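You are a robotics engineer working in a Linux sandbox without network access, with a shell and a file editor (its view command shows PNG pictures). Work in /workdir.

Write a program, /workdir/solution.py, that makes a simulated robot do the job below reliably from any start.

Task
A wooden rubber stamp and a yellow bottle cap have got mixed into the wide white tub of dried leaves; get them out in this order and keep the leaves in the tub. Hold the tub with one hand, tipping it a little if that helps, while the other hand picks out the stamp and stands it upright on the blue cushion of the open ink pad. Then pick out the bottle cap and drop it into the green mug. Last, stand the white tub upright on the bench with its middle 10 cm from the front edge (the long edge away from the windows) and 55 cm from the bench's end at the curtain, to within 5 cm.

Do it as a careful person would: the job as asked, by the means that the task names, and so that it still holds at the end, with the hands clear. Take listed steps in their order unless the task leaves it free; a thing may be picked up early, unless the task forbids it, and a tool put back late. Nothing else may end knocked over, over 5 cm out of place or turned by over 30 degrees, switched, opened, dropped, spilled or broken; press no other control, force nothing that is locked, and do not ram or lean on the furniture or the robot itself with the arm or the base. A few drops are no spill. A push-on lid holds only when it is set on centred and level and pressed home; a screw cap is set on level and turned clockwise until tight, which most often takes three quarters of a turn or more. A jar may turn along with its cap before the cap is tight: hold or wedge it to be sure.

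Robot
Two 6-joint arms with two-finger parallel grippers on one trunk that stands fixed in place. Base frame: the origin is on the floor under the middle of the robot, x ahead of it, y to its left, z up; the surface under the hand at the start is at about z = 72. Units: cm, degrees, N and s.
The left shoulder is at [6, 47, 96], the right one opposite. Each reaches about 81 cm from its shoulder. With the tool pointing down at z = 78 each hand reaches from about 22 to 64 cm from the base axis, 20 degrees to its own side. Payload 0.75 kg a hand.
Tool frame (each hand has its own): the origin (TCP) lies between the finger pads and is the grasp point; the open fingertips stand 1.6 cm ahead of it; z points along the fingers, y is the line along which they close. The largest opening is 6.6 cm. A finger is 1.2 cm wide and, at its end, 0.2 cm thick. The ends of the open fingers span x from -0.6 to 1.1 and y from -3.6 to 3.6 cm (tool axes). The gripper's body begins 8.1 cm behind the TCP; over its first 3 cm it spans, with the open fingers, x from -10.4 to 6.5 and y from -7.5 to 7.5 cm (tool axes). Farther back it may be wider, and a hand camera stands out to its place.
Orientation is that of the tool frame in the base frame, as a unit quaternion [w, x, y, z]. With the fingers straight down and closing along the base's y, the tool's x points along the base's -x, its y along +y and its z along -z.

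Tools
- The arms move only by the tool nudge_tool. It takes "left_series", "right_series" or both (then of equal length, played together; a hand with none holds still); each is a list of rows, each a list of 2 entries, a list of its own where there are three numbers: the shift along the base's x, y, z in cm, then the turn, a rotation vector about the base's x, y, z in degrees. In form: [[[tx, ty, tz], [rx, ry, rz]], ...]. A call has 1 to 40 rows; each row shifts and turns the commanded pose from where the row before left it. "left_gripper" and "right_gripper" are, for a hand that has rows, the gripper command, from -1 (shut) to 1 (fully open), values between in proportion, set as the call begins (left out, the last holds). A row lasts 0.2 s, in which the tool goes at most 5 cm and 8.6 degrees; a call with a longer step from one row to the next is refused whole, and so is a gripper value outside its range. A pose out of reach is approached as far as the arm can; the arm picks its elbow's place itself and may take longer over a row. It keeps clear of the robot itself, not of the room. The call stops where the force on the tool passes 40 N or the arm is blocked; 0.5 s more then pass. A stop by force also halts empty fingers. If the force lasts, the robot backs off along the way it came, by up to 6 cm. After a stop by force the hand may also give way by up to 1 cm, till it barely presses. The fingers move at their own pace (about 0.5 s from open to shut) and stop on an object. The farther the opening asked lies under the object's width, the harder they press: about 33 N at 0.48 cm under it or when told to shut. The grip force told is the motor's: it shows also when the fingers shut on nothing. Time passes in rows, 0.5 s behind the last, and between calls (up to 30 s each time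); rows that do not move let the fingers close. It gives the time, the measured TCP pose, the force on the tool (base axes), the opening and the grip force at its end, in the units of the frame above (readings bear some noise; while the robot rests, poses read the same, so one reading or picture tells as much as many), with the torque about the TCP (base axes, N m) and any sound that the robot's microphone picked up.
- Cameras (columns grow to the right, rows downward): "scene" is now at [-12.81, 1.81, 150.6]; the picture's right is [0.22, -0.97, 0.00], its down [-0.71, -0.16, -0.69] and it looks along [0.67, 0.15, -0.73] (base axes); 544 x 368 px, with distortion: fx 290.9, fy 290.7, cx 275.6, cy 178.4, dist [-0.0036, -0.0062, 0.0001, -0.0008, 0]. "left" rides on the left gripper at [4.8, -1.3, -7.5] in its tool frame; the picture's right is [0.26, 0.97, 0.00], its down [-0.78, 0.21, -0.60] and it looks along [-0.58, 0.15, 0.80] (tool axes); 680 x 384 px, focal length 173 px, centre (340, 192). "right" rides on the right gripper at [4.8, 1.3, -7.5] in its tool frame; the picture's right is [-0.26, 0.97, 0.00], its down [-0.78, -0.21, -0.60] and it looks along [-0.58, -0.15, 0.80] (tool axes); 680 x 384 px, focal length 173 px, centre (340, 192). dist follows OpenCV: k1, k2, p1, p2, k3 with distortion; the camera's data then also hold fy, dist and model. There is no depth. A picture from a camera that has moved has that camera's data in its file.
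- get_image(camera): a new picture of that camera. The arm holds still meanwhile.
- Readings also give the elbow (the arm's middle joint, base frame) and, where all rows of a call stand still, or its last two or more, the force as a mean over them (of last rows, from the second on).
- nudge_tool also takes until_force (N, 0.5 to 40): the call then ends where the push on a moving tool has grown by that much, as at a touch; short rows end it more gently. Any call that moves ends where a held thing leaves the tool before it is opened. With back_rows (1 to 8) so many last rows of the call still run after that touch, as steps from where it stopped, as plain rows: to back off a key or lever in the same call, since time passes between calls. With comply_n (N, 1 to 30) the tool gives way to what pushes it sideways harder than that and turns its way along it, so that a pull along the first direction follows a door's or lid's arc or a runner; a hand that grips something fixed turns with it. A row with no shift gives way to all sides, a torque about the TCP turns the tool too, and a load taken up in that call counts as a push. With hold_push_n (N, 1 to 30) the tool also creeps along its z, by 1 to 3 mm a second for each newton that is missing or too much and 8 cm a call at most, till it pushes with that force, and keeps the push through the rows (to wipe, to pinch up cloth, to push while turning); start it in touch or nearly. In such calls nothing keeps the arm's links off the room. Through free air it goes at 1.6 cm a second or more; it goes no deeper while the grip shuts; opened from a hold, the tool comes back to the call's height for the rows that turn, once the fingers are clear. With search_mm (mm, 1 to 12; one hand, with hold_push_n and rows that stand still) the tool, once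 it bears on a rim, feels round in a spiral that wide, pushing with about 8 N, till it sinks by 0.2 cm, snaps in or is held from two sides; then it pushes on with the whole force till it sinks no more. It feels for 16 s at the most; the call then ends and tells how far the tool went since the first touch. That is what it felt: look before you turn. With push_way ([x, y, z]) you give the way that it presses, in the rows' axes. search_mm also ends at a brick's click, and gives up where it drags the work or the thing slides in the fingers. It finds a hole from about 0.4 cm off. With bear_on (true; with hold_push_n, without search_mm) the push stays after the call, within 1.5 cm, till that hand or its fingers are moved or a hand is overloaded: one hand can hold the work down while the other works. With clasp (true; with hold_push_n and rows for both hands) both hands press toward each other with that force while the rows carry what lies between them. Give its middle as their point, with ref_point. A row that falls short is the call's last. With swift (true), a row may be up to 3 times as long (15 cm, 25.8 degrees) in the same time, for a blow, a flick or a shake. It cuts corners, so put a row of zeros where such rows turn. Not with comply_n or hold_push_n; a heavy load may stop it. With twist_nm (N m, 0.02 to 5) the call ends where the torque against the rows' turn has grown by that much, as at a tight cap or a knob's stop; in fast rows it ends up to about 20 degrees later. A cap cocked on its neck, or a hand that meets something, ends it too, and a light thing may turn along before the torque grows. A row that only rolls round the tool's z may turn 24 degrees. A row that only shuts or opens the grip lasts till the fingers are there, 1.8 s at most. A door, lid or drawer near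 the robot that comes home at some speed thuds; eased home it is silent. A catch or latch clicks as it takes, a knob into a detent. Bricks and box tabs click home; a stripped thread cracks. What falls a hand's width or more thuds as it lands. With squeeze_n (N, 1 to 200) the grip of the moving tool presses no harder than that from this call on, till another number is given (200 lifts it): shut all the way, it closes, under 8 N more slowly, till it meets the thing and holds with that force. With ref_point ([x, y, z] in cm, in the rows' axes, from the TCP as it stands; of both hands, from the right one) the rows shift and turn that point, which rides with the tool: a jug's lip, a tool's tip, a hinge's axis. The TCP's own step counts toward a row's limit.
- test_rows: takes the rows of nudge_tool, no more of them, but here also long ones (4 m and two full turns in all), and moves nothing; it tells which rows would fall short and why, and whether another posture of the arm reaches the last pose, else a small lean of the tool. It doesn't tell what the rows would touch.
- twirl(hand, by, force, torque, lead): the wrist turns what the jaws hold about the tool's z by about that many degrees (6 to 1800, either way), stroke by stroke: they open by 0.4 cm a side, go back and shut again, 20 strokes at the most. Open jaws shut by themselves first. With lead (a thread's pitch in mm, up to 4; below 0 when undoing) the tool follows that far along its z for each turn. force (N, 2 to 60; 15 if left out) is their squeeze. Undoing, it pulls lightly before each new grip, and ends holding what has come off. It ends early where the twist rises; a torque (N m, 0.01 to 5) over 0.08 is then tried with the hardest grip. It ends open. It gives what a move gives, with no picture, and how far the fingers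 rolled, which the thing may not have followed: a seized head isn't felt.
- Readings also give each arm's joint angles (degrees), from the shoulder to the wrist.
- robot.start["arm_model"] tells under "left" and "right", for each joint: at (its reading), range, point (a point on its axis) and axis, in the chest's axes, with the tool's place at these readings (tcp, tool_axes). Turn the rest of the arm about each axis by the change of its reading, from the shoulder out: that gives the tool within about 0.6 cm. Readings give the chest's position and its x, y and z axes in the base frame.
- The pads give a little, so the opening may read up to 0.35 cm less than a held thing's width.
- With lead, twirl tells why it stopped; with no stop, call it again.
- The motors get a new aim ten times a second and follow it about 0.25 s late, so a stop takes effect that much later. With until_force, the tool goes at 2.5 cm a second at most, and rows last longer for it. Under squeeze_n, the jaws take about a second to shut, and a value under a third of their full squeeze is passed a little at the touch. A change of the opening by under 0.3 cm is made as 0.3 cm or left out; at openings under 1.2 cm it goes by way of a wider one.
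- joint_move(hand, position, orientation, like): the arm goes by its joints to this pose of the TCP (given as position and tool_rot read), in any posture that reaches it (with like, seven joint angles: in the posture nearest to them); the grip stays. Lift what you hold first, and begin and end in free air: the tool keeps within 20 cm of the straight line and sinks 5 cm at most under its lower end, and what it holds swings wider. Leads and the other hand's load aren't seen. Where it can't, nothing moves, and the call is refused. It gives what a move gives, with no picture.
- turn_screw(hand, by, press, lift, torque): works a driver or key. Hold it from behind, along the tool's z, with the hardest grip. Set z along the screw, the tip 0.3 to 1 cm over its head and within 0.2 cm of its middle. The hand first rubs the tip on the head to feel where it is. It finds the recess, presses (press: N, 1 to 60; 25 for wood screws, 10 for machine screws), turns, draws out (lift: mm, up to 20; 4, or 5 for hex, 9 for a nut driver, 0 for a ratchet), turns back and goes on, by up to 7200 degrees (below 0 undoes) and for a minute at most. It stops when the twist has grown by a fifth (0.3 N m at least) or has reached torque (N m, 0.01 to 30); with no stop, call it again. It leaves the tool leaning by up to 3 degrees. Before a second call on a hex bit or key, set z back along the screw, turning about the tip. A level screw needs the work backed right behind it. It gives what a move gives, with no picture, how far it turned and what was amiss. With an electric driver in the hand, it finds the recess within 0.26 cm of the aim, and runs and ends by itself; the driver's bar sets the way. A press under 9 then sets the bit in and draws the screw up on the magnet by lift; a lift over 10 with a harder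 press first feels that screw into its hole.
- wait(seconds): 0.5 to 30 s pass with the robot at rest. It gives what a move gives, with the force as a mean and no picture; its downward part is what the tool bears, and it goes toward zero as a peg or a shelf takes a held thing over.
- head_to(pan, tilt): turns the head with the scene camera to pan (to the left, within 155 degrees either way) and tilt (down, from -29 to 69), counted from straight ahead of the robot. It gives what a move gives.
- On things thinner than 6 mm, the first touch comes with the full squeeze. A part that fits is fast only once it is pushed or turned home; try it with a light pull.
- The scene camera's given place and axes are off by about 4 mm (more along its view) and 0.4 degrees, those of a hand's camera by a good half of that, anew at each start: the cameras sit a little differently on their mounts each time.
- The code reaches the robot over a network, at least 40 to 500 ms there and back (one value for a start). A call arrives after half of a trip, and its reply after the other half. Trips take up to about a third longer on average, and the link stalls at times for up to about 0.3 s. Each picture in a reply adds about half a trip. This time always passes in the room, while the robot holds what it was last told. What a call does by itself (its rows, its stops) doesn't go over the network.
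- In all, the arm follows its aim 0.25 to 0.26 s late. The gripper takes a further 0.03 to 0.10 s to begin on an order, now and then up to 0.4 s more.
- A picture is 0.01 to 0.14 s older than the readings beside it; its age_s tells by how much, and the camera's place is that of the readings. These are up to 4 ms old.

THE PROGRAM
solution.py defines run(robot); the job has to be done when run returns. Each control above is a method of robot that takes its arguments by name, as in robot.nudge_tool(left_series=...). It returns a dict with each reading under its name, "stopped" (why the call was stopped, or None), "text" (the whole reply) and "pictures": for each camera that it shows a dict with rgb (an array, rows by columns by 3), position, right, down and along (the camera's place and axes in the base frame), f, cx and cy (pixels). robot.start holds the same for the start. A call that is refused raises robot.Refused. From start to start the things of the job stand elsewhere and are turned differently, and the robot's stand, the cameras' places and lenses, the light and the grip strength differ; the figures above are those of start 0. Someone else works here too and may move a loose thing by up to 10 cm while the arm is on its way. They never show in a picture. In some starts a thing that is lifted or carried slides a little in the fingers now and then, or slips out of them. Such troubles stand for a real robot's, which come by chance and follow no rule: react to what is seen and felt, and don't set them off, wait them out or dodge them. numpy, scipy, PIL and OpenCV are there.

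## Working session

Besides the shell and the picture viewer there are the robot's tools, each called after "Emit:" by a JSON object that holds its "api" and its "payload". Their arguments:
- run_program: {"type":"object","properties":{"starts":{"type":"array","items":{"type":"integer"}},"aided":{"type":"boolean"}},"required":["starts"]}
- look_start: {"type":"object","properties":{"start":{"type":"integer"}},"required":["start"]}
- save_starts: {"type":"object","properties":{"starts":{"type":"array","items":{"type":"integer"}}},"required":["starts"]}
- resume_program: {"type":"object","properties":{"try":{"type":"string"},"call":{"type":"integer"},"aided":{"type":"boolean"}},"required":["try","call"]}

Start 0 reads:
time_s: 0.0
left_position: [32.57, 13.88, 104.34]
left_tool_rot: [-0.004, 0.0, 1.0, 0.005]
left_force: [-0.1, 1.2, -0.7]
left_moment: [-0.04, -0.02, 0.04]
left_width: 6.59
left_grip_force: 0.1
left_joint angles: [51.2, 13.4, 0.0, 75.6, 0.1, 91.8, 51.1]
left_elbow: [14.02, 37.12, 123.8]
right_position: [32.91, -13.03, 100.05]
right_tool_rot: [-0.004, -0.001, 1.0, -0.005]
right_force: [-1.0, -0.3, -0.7]
right_moment: [0.04, -0.02, -0.02]
right_width: 6.59
right_grip_force: 0.1
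right_joint angles: [51.6, 15.5, 0.0, 80.8, 0.0, 84.4, 51.5]
right_elbow: [14.49, -36.2, 123.3]
chest position: [0.0, -0.01, 95.99]
chest axes: [[1.0, 0.0, 0.0], [0.0, 1.0, 0.0], [0.0, 0.0, 1.0]]
head pan, tilt: [12.9, 46.5]
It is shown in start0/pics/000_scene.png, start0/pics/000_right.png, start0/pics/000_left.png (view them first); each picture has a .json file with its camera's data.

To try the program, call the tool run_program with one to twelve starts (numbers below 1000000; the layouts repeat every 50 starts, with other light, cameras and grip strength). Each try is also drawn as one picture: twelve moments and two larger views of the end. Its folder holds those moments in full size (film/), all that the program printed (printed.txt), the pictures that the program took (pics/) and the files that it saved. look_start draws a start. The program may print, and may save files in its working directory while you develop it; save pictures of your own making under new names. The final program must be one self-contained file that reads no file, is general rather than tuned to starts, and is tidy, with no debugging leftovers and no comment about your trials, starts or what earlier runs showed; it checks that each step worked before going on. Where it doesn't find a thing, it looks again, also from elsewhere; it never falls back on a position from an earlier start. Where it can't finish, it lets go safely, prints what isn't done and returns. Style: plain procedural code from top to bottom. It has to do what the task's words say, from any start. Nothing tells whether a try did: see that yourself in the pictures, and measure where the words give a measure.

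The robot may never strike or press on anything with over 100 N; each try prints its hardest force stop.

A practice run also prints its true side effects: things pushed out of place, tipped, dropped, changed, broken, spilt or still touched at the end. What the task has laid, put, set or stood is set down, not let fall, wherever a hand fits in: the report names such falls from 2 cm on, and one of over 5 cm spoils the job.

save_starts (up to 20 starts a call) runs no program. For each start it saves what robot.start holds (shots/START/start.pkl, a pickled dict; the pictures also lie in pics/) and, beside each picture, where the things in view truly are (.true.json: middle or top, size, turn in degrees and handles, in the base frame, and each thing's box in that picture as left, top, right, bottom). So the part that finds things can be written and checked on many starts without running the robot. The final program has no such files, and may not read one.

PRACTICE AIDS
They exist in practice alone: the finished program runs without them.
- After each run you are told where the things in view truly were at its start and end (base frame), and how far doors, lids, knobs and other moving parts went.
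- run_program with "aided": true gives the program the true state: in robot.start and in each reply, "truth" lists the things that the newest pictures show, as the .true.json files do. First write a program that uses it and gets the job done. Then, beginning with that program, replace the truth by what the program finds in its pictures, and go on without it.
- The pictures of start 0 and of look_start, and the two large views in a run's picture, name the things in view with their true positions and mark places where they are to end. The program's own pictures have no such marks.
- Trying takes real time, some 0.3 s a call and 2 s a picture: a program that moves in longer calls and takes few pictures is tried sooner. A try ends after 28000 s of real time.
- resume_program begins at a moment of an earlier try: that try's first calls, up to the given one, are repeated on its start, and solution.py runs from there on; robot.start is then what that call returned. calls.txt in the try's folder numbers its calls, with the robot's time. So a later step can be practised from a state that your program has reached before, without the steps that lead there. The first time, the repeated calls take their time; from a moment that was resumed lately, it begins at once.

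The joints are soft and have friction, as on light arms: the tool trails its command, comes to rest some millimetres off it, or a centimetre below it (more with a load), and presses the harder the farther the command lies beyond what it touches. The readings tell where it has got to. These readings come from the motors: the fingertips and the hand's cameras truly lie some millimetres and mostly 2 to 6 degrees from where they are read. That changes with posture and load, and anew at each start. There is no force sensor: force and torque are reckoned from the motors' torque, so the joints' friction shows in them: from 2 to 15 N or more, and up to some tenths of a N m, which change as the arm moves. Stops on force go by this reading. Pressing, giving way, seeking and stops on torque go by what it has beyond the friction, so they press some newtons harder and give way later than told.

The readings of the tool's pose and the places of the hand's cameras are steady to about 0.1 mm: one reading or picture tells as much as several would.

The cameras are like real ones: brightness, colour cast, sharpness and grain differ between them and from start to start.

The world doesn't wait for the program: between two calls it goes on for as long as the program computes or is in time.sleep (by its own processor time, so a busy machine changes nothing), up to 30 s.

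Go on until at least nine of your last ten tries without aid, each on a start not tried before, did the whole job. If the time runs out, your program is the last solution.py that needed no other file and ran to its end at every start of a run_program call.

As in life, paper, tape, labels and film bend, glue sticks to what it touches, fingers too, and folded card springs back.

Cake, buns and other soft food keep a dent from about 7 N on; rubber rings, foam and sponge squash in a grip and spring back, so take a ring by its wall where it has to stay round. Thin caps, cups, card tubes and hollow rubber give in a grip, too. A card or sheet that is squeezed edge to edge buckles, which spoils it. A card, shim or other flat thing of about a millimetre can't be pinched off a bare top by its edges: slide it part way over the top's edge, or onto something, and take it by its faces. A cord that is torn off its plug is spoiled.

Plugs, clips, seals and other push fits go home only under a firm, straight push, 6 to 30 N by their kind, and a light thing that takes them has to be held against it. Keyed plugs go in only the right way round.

```bash
cd /workdir; ls -laR . | head -50; cat start0/pics/*.json; nproc; free -g; python3 -V; pip list 2>/dev/null
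```

```text
.:
total 16
drwxr-xr-x  4 agent agent 4096 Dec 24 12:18 .
drwxr-xr-x 22 root  root  4096 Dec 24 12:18 ..
drwxr-xr-x  2 agent agent 4096 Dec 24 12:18 pics
drwxr-xr-x  3 agent agent 4096 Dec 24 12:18 start0

./pics:
total 8
drwxr-xr-x 2 agent agent 4096 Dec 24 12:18 .
drwxr-xr-x 4 agent agent 4096 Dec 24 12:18 ..

./start0:
total 12
drwxr-xr-x 3 agent agent 4096 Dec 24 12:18 .
drwxr-xr-x 4 agent agent 4096 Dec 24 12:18 ..
drwxr-xr-x 2 agent agent 4096 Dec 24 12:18 pics

./start0/pics:
total 1020
drwxr-xr-x 2 agent agent   4096 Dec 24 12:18 .
drwxr-xr-x 3 agent agent   4096 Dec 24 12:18 ..
-rw-r--r-- 1 agent agent    195 Jan  1  1970 000_left.json
-rw-r--r-- 1 agent agent 368301 Jan  1  1970 000_left.png
-rw-r--r-- 1 agent agent    197 Jan  1  1970 000_right.json
-rw-r--r-- 1 agent agent 355738 Jan  1  1970 000_right.png
-rw-r--r-- 1 agent agent    274 Jan  1  1970 000_scene.json
-rw-r--r-- 1 agent agent 297476 Jan  1  1970 000_scene.png
{"position": [27.92, 12.41, 111.88], "right": [-0.2543, 0.9671, 0.0114], "down": [0.7812, 0.1984, 0.592], "along": [0.5702, 0.1594, -0.8059], "f": 172.9, "cx": 340.0, "cy": 192.0, "age_s": 0.027}{"position": [28.29, -11.73, 107.59], "right": [0.255, 0.9668, -0.0116], "down": [0.7799, -0.1985, 0.5937], "along": [0.5717, -0.1604, -0.8046], "f": 172.9, "cx": 340.0, "cy": 192.0, "age_s": 0.02}{"position": [-12.81, 1.81, 150.6], "right": [0.2232, -0.9748, 0.0], "down": [-0.7076, -0.162, -0.6878], "along": [0.6705, 0.1535, -0.7259], "f": 290.9, "cx": 275.6, "cy": 178.4, "fy": 290.7, "dist": [-0.0036, -0.0062, 0.0001, -0.0008, 0], "model": "radial", "age_s": 0.036}2
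               total        used        free      shared  buff/cache   available
Mem:               3           0           3           0           0           3
Swap:              0           0           0
Python 3.13.15
```

View /workdir/start0/pics/000_scene.png

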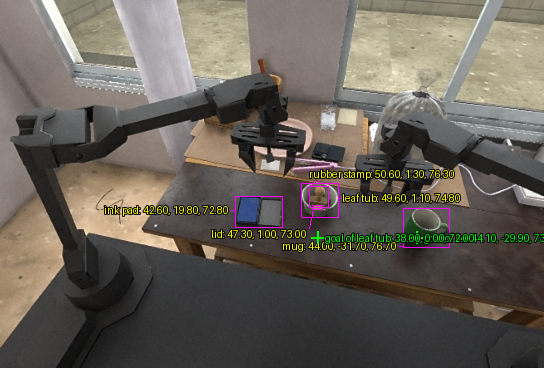

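View /workdir/start0/pics/000_right.png

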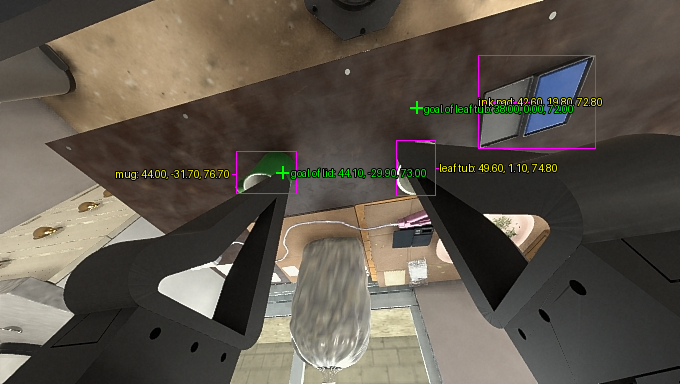

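View /workdir/start0/pics/000_left.png

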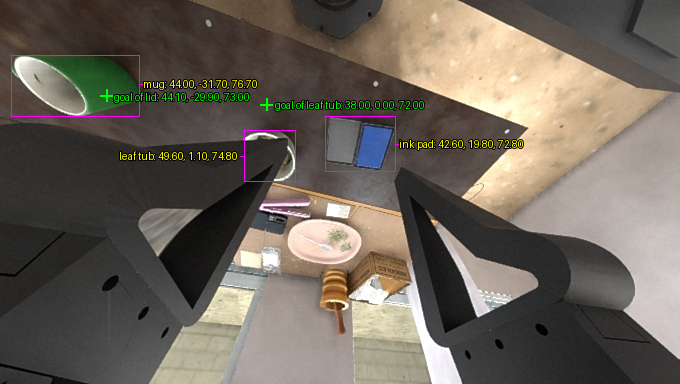

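Emit:
{"api": "save_starts", "payload": {"starts": [0,1,2,3,4,5,6,7,8,9,10,11,12,13,14,15,16,17,18,19]}}

```text
shots/0: start.pkl, pics/000_scene.true.json, pics/000_right.true.json, pics/000_left.true.json
shots/1: start.pkl, pics/000_scene.true.json, pics/000_right.true.json, pics/000_left.true.json
shots/2: start.pkl, pics/000_scene.true.json, pics/000_right.true.json, pics/000_left.true.json
shots/3: start.pkl, pics/000_scene.true.json, pics/000_right.true.json, pics/000_left.true.json
shots/4: start.pkl, pics/000_scene.true.json, pics/000_right.true.json, pics/000_left.true.json
shots/5: start.pkl, pics/000_scene.true.json, pics/000_right.true.json, pics/000_left.true.json
shots/6: start.pkl, pics/000_scene.true.json, pics/000_right.true.json, pics/000_left.true.json
shots/7: start.pkl, pics/000_scene.true.json, pics/000_right.true.json, pics/000_left.true.json
shots/8: start.pkl, pics/000_scene.true.json, pics/000_right.true.json, pics/000_left.true.json
shots/9: start.pkl, pics/000_scene.true.json, pics/000_right.true.json, pics/000_left.true.json
shots/10: start.pkl, pics/000_scene.true.json, pics/000_right.true.json, pics/000_left.true.json
shots/11: start.pkl, pics/000_scene.true.json, pics/000_right.true.json, pics/000_left.true.json
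shots/12: start.pkl, pics/000_scene.true.json, pics/000_right.true.json, pics/000_left.true.json
shots/13: start.pkl, pics/000_scene.true.json, pics/000_right.true.json, pics/000_left.true.json
shots/14: start.pkl, pics/000_scene.true.json, pics/000_right.true.json, pics/000_left.true.json
shots/15: start.pkl, pics/000_scene.true.json, pics/000_right.true.json, pics/000_left.true.json
shots/16: start.pkl, pics/000_scene.true.json, pics/000_right.true.json, pics/000_left.true.json
shots/17: start.pkl, pics/000_scene.true.json, pics/000_right.true.json, pics/000_left.true.json
shots/18: start.pkl, pics/000_scene.true.json, pics/000_right.true.json, pics/000_left.true.json
shots/19: start.pkl, pics/000_scene.true.json, pics/000_right.true.json, pics/000_left.true.json
```

```bash
cd /workdir; ls -R shots | head -30; ls pics | head; python3 -c "
import numpy, scipy, cv2, PIL; print(numpy.__version__, scipy.__version__, cv2.__version__, PIL.__version__)"; python3 -c "import matplotlib"; python3 -c "import sklearn"; python3 -c "import torch"; python3 -c "import mujoco"; which gcc g++
```

```text
shots:
0
1
10
11
12
13
14
15
16
17
18
19
2
3
4
5
6
7
8
9

shots/0:
pics
start.pkl

shots/0/pics:
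000_left.json
000_left.png
000_left.true.json
2.3.5 1.16.1 4.12.0 12.3.0Traceback (most recent call last):
  File "<string>", line 1, in <module>
    import matplotlib
ModuleNotFoundError: No module named 'matplotlib'
Traceback (most recent call last):
  File "<string>", line 1, in <module>
    import sklearn
ModuleNotFoundError: No module named 'sklearn'
Traceback (most recent call last):
  File "<string>", line 1, in <module>
    import torch
ModuleNotFoundError: No module named 'torch'
which: no gcc in (/usr/local/sbin:/usr/local/bin:/usr/sbin:/usr/bin:/sbin:/bin)
which: no g++ in (/usr/local/sbin:/usr/local/bin:/usr/sbin:/usr/bin:/sbin:/bin)
```

```bash
cd /workdir; for f in shots/0/pics/*.true.json; do echo $f; cat $f; echo; done; python3 -c "
import pickle
d=pickle.load(open('shots/0/start.pkl','rb'))
for k,v in d.items():
    if k=='pictures':
        for c,p in v.items(): print(c,{a:(b if a!='rgb' else b.shape) for a,b in p.items()})
    else: print(k,':',v)
"
```

```text
shots/0/pics/000_left.true.json
{"time_s": 0.0, "things": [{"name": "leaf tub", "centre": [49.6, 1.1, 74.8], "size": [11.8, 11.8, 5.6], "yaw": -90.0, "tilt": 0, "foot_top_z": [72.0, 77.6], "box": [244, 130, 295, 181]}, {"name": "rubber stamp", "centre": [50.6, 1.3, 76.3], "size": [6.2, 3.2, 7.8], "yaw": -89.0, "tilt": 0, "foot_top_z": [72.4, 80.2], "handles": [[50.6, 1.3, 78.5]]}, {"name": "pad", "top": [42.1, 23.4, 73.4], "size": [9.6, 5.8], "yaw": -171.0}, {"name": "lid", "centre": [47.3, 1.0, 73.0], "size": [3.2, 3.2, 1.3], "yaw": -90.0, "tilt": 0, "foot_top_z": [72.4, 73.7]}, {"name": "mug", "centre": [44.0, -31.7, 76.7], "size": [11.6, 7.8, 9.5], "yaw": -92.0, "tilt": 0, "foot_top_z": [72.0, 81.5], "handles": [[43.9, -37.0, 77.5]], "box": [11, 55, 139, 116]}, {"name": "packing bench", "top":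 [63.5, -11.0, 72.0], "size": [130.0, 70.0], "yaw": -90.0}, {"name": "ink pad", "centre": [42.6, 19.8, 72.8], "size": [11.0, 14.4, 1.6], "yaw": -171.0, "tilt": 0, "foot_top_z": [72.0, 73.6], "box": [325, 116, 395, 171]}]}
shots/0/pics/000_right.true.json
{"time_s": 0.0, "things": [{"name": "leaf tub", "centre": [49.6, 1.1, 74.8], "size": [11.8, 11.8, 5.6], "yaw": -90.0, "tilt": 0, "foot_top_z": [72.0, 77.6], "box": [396, 140, 435, 195]}, {"name": "rubber stamp", "centre": [50.6, 1.3, 76.3], "size": [6.2, 3.2, 7.8], "yaw": -89.0, "tilt": 0, "foot_top_z": [72.4, 80.2], "handles": [[50.6, 1.3, 78.5]]}, {"name": "pad", "top": [42.1, 23.4, 73.4], "size": [9.6, 5.8], "yaw": -171.0}, {"name": "lid", "centre": [47.3, 1.0, 73.0], "size": [3.2, 3.2, 1.3], "yaw": -90.0, "tilt": 0, "foot_top_z": [72.4, 73.7]}, {"name": "mug", "centre": [44.0, -31.7, 76.7], "size": [11.6, 7.8, 9.5], "yaw": -92.0, "tilt": 0, "foot_top_z": [72.0, 81.5], "handles": [[43.9, -37.0, 77.5]], "box": [236, 151, 296, 193]}, {"name": "packing bench", "top": [63.5, -11.0, 72.0], "size": [130.0, 70.0], "yaw": -90.0}, {"name": "ink pad", "centre": [42.6, 19.8, 72.8], "size": [11.0, 14.4, 1.6], "yaw": -171.0, "tilt": 0, "foot_top_z": [72.0, 73.6], "box": [478, 55, 595, 148]}]}
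shots/0/pics/000_scene.true.json
{"time_s": 0.0, "things": [{"name": "leaf tub", "centre": [49.6, 1.1, 74.8], "size": [11.8, 11.8, 5.6], "yaw": -90.0, "tilt": 0, "foot_top_z": [72.0, 77.6], "box": [301, 183, 338, 217]}, {"name": "rubber stamp", "centre": [50.6, 1.3, 76.3], "size": [6.2, 3.2, 7.8], "yaw": -89.0, "tilt": 0, "foot_top_z": [72.4, 80.2], "handles": [[50.6, 1.3, 78.5]], "box": [309, 186, 328, 207]}, {"name": "pad", "top": [42.1, 23.4, 73.4], "size": [9.6, 5.8], "yaw": -171.0}, {"name": "lid", "centre": [47.3, 1.0, 73.0], "size": [3.2, 3.2, 1.3], "yaw": -90.0, "tilt": 0, "foot_top_z": [72.4, 73.7], "box": [313, 205, 322, 209]}, {"name": "mug", "centre": [44.0, -31.7, 76.7], "size": [11.6, 7.8, 9.5], "yaw": -92.0, "tilt": 0, "foot_top_z": [72.0, 81.5], "handles": [[43.9, -37.0, 77.5]], "box": [403, 208, 449, 247]}, {"name": "packing bench", "top": [63.5, -11.0, 72.0], "size": [130.0, 70.0], "yaw": -90.0}, {"name": "ink pad", "centre": [42.6, 19.8, 72.8], "size": [11.0, 14.4, 1.6], "yaw": -171.0, "tilt": 0, "foot_top_z": [72.0, 73.6], "box": [235, 196, 282, 227]}]}
stopped : None
text : time_s: 0.0
left_position: [32.57, 13.88, 104.34]
left_tool_rot: [-0.004, 0.0, 1.0, 0.005]
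left_force: [-0.1, 1.2, -0.7]
left_moment: [-0.04, -0.02, 0.04]
left_width: 6.59
left_grip_force: 0.1
left_joint angles: [51.2, 13.4, 0.0, 75.6, 0.1, 91.8, 51.1]
left_elbow: [14.02, 37.12, 123.8]
right_position: [32.91, -13.03, 100.05]
right_tool_rot: [-0.004, -0.001, 1.0, -0.005]
right_force: [-1.0, -0.3, -0.7]
right_moment: [0.04, -0.02, -0.02]
right_width: 6.59
right_grip_force: 0.1
right_joint angles: [51.6, 15.5, 0.0, 80.8, 0.0, 84.4, 51.5]
right_elbow: [14.49, -36.2, 123.3]
chest position: [0.0, -0.01, 95.99]
chest axes: [[1.0, 0.0, 0.0], [0.0, 1.0, 0.0], [0.0, 0.0, 1.0]]
head pan, tilt: [12.9, 46.5]
time_s : 0.0
left_position : [32.57, 13.88, 104.34]
left_tool_rot : [-0.004, 0.0, 1.0, 0.005]
left_force : [-0.1, 1.2, -0.7]
left_moment : [-0.04, -0.02, 0.04]
left_width : 6.59
left_grip_force : 0.1
left_joint angles : [51.2, 13.4, 0.0, 75.6, 0.1, 91.8, 51.1]
left_elbow : [14.02, 37.12, 123.8]
right_position : [32.91, -13.03, 100.05]
right_tool_rot : [-0.004, -0.001, 1.0, -0.005]
right_force : [-1.0, -0.3, -0.7]
right_moment : [0.04, -0.02, -0.02]
right_width : 6.59
right_grip_force : 0.1
right_joint angles : [51.6, 15.5, 0.0, 80.8, 0.0, 84.4, 51.5]
right_elbow : [14.49, -36.2, 123.3]
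chest position : [0.0, -0.01, 95.99]
chest axes : [[1.0, 0.0, 0.0], [0.0, 1.0, 0.0], [0.0, 0.0, 1.0]]
head pan, tilt : [12.9, 46.5]
scene {'position': array([-12.81,   1.81, 150.6 ]), 'right': array([ 0.2232, -0.9748,  0.    ]), 'down': array([-0.7076, -0.162 , -0.6878]), 'along': array([ 0.6705,  0.1535, -0.7259]), 'f': 290.9, 'cx': 275.6, 'cy': 178.4, 'fy': 290.7, 'dist': array([-0.0036, -0.0062,  0.0001, -0.0008,  0.    ]), 'model': 'radial', 'age_s': 0.036, 'rgb': (368, 544, 3)}
right {'position': array([ 28.29, -11.73, 107.59]), 'right': array([ 0.255 ,  0.9668, -0.0116]), 'down': array([ 0.7799, -0.1985,  0.5937]), 'along': array([ 0.5717, -0.1604, -0.8046]), 'f': 172.9, 'cx': 340.0, 'cy': 192.0, 'age_s': 0.02, 'rgb': (384, 680, 3)}
left {'position': array([ 27.92,  12.41, 111.88]), 'right': array([-0.2543,  0.9671,  0.0114]), 'down': array([0.7812, 0.1984, 0.592 ]), 'along': array([ 0.5702,  0.1594, -0.8059]), 'f': 172.9, 'cx': 340.0, 'cy': 192.0, 'age_s': 0.027, 'rgb': (384, 680, 3)}
arm_model : {'left': {'at': [51.2, 13.4, 0.0, 75.64, 0.1, 91.77, 51.14], 'range': [[-175.0, 175.0], [-104.0, 70.0], [0.0, 0.0], [2.0, 178.0], [-175.0, 175.0], [-105.0, 126.0], [-175.0, 175.0]], 'point': [[6.0, 47.0, -4.8], [6.0, 47.0, 0.0], [6.0, 47.0, 0.0], [13.99, 37.07, 27.8], [26.51, 21.48, 28.14], [32.78, 13.69, 28.3], [32.67, 13.79, 17.83]], 'axis': [[0.0, 0.0, -1.0], [0.7794, 0.6265, 0.0], [0.0, 0.0, 0.0], [0.7794, 0.6265, 0.0], [-0.6265, 0.7793, -0.0167], [0.7794, 0.6265, -0.0017], [0.0102, -0.01, 0.9999]], 'slides': [False, False, False, False, False, False, False], 'tcp': [32.58, 13.89, 8.33], 'tool_axes': [[-1.0, 0.0002, 0.0094], [0.0003, 1.0, 0.01], [-0.0094, 0.01, -0.9999]]}, 'right': {'at': [51.62, 15.48, 0.0, 80.82, -0.01, 84.43, 51.46], 'range': [[-175.0, 175.0], [-104.0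, 70.0], [0.0, 0.0], [2.0, 178.0], [-175.0, 175.0], [-105.0, 126.0], [-175.0, 175.0]], 'point': [[6.0, -47.0, -4.81], [6.0, -47.0, 0.0], [6.0, -47.0, 0.0], [14.54, -36.22, 27.32], [26.88, -20.64, 25.12], [33.05, -12.85, 24.03], [32.96, -12.95, 13.55]], 'axis': [[0.0, 0.0, 1.0], [-0.784, 0.6208, 0.0], [0.0, 0.0, 0.0], [-0.784, 0.6208, 0.0], [0.6171, 0.7792, -0.1098], [-0.784, 0.6208, -0.0001], [-0.0079, -0.0102, -0.9999]], 'slides': [False, False, False, False, False, False, False], 'tcp': [32.9, -13.05, 4.05], 'tool_axes': [[-1.0, -0.002, 0.0071], [-0.0021, 0.9999, -0.0101], [-0.0071, -0.0102, -0.9999]]}}
```

Emit:
{"api": "save_starts", "payload": {"starts": [20,21,22,23,24,25,26,27,28,29,30,31,32,33,34,35,36,37,38,39]}}

```text
shots/20: start.pkl, pics/000_scene.true.json, pics/000_right.true.json, pics/000_left.true.json
shots/21: start.pkl, pics/000_scene.true.json, pics/000_right.true.json, pics/000_left.true.json
shots/22: start.pkl, pics/000_scene.true.json, pics/000_right.true.json, pics/000_left.true.json
shots/23: start.pkl, pics/000_scene.true.json, pics/000_right.true.json, pics/000_left.true.json
shots/24: start.pkl, pics/000_scene.true.json, pics/000_right.true.json, pics/000_left.true.json
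shots/25: start.pkl, pics/000_scene.true.json, pics/000_right.true.json, pics/000_left.true.json
shots/26: start.pkl, pics/000_scene.true.json, pics/000_right.true.json, pics/000_left.true.json
shots/27: start.pkl, pics/000_scene.true.json, pics/000_right.true.json, pics/000_left.true.json
shots/28: start.pkl, pics/000_scene.true.json, pics/000_right.true.json, pics/000_left.true.json
shots/29: start.pkl, pics/000_scene.true.json, pics/000_right.true.json, pics/000_left.true.json
shots/30: start.pkl, pics/000_scene.true.json, pics/000_right.true.json, pics/000_left.true.json
shots/31: start.pkl, pics/000_scene.true.json, pics/000_right.true.json, pics/000_left.true.json
shots/32: start.pkl, pics/000_scene.true.json, pics/000_right.true.json, pics/000_left.true.json
shots/33: start.pkl, pics/000_scene.true.json, pics/000_right.true.json, pics/000_left.true.json
shots/34: start.pkl, pics/000_scene.true.json, pics/000_right.true.json, pics/000_left.true.json
shots/35: start.pkl, pics/000_scene.true.json, pics/000_right.true.json, pics/000_left.true.json
shots/36: start.pkl, pics/000_scene.true.json, pics/000_right.true.json, pics/000_left.true.json
shots/37: start.pkl, pics/000_scene.true.json, pics/000_right.true.json, pics/000_left.true.json
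shots/38: start.pkl, pics/000_scene.true.json, pics/000_right.true.json, pics/000_left.true.json
shots/39: start.pkl, pics/000_scene.true.json, pics/000_right.true.json, pics/000_left.true.json
```

```bash
cd /workdir; cat > tabulate.py <<'E'
import json,glob,pickle,os
for s in sorted(int(x) for x in os.listdir('shots')):
    T={}
    for f in glob.glob(f'shots/{s}/pics/*.true.json'):
        for t in json.load(open(f))['things']: T[t['name']]=t
    d=pickle.load(open(f'shots/{s}/start.pkl','rb'))
    print('---',s,d['left_position'],d['right_position'],d['head pan, tilt'], d['pictures']['scene']['position'])
    for n,t in T.items():
        print('   ',n,t.get('centre',t.get('top')),t['size'],t['yaw'],t.get('tilt'),t.get('foot_top_z'),t.get('handles',''))
E
python3 tabulate.py | head -170
```

```text
--- 0 [32.57, 13.88, 104.34] [32.91, -13.03, 100.05] [12.9, 46.5] [-12.81   1.81 150.6 ]
    leaf tub [49.6, 1.1, 74.8] [11.8, 11.8, 5.6] -90.0 0 [72.0, 77.6] 
    rubber stamp [50.6, 1.3, 76.3] [6.2, 3.2, 7.8] -89.0 0 [72.4, 80.2] [[50.6, 1.3, 78.5]]
    pad [42.1, 23.4, 73.4] [9.6, 5.8] -171.0 None None 
    lid [47.3, 1.0, 73.0] [3.2, 3.2, 1.3] -90.0 0 [72.4, 73.7] 
    mug [44.0, -31.7, 76.7] [11.6, 7.8, 9.5] -92.0 0 [72.0, 81.5] [[43.9, -37.0, 77.5]]
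    packing bench [63.5, -11.0, 72.0] [130.0, 70.0] -90.0 None None 
    ink pad [42.6, 19.8, 72.8] [11.0, 14.4, 1.6] -171.0 0 [72.0, 73.6] 
--- 1 [28.46, 5.63, 104.19] [29.5, -19.63, 109.92] [14.1, 53.4] [-13.47   1.82 149.67]
    leaf tub [44.6, -3.9, 74.8] [11.8, 11.8, 5.6] -90.0 0 [72.0, 77.6] 
    rubber stamp [45.6, -3.7, 76.3] [6.2, 3.2, 7.8] -89.0 0 [72.4, 80.2] [[45.6, -3.7, 78.5]]
    pad [39.5, 16.0, 73.4] [9.6, 5.8] -143.0 None None 
    lid [42.3, -4.0, 73.0] [3.2, 3.2, 1.3] -90.0 0 [72.4, 73.7] 
    mug [43.7, -34.4, 76.7] [11.6, 7.8, 9.5] -76.0 0 [72.0, 81.5] [[45.0, -39.6, 77.5]]
    packing bench [58.5, -16.0, 72.0] [130.0, 70.0] -90.0 None None 
    ink pad [41.7, 13.1, 72.8] [11.0, 14.4, 1.6] -143.0 0 [72.0, 73.6] Traceback (most recent call last):
  File "/workdir/tabulate.py", line 9, in <module>
    print('   ',n,t.get('centre',t.get('top')),t['size'],t['yaw'],t.get('tilt'),t.get('foot_top_z'),t.get('handles',''))
                                               ~^^^^^^^^
KeyError: 'size'
```

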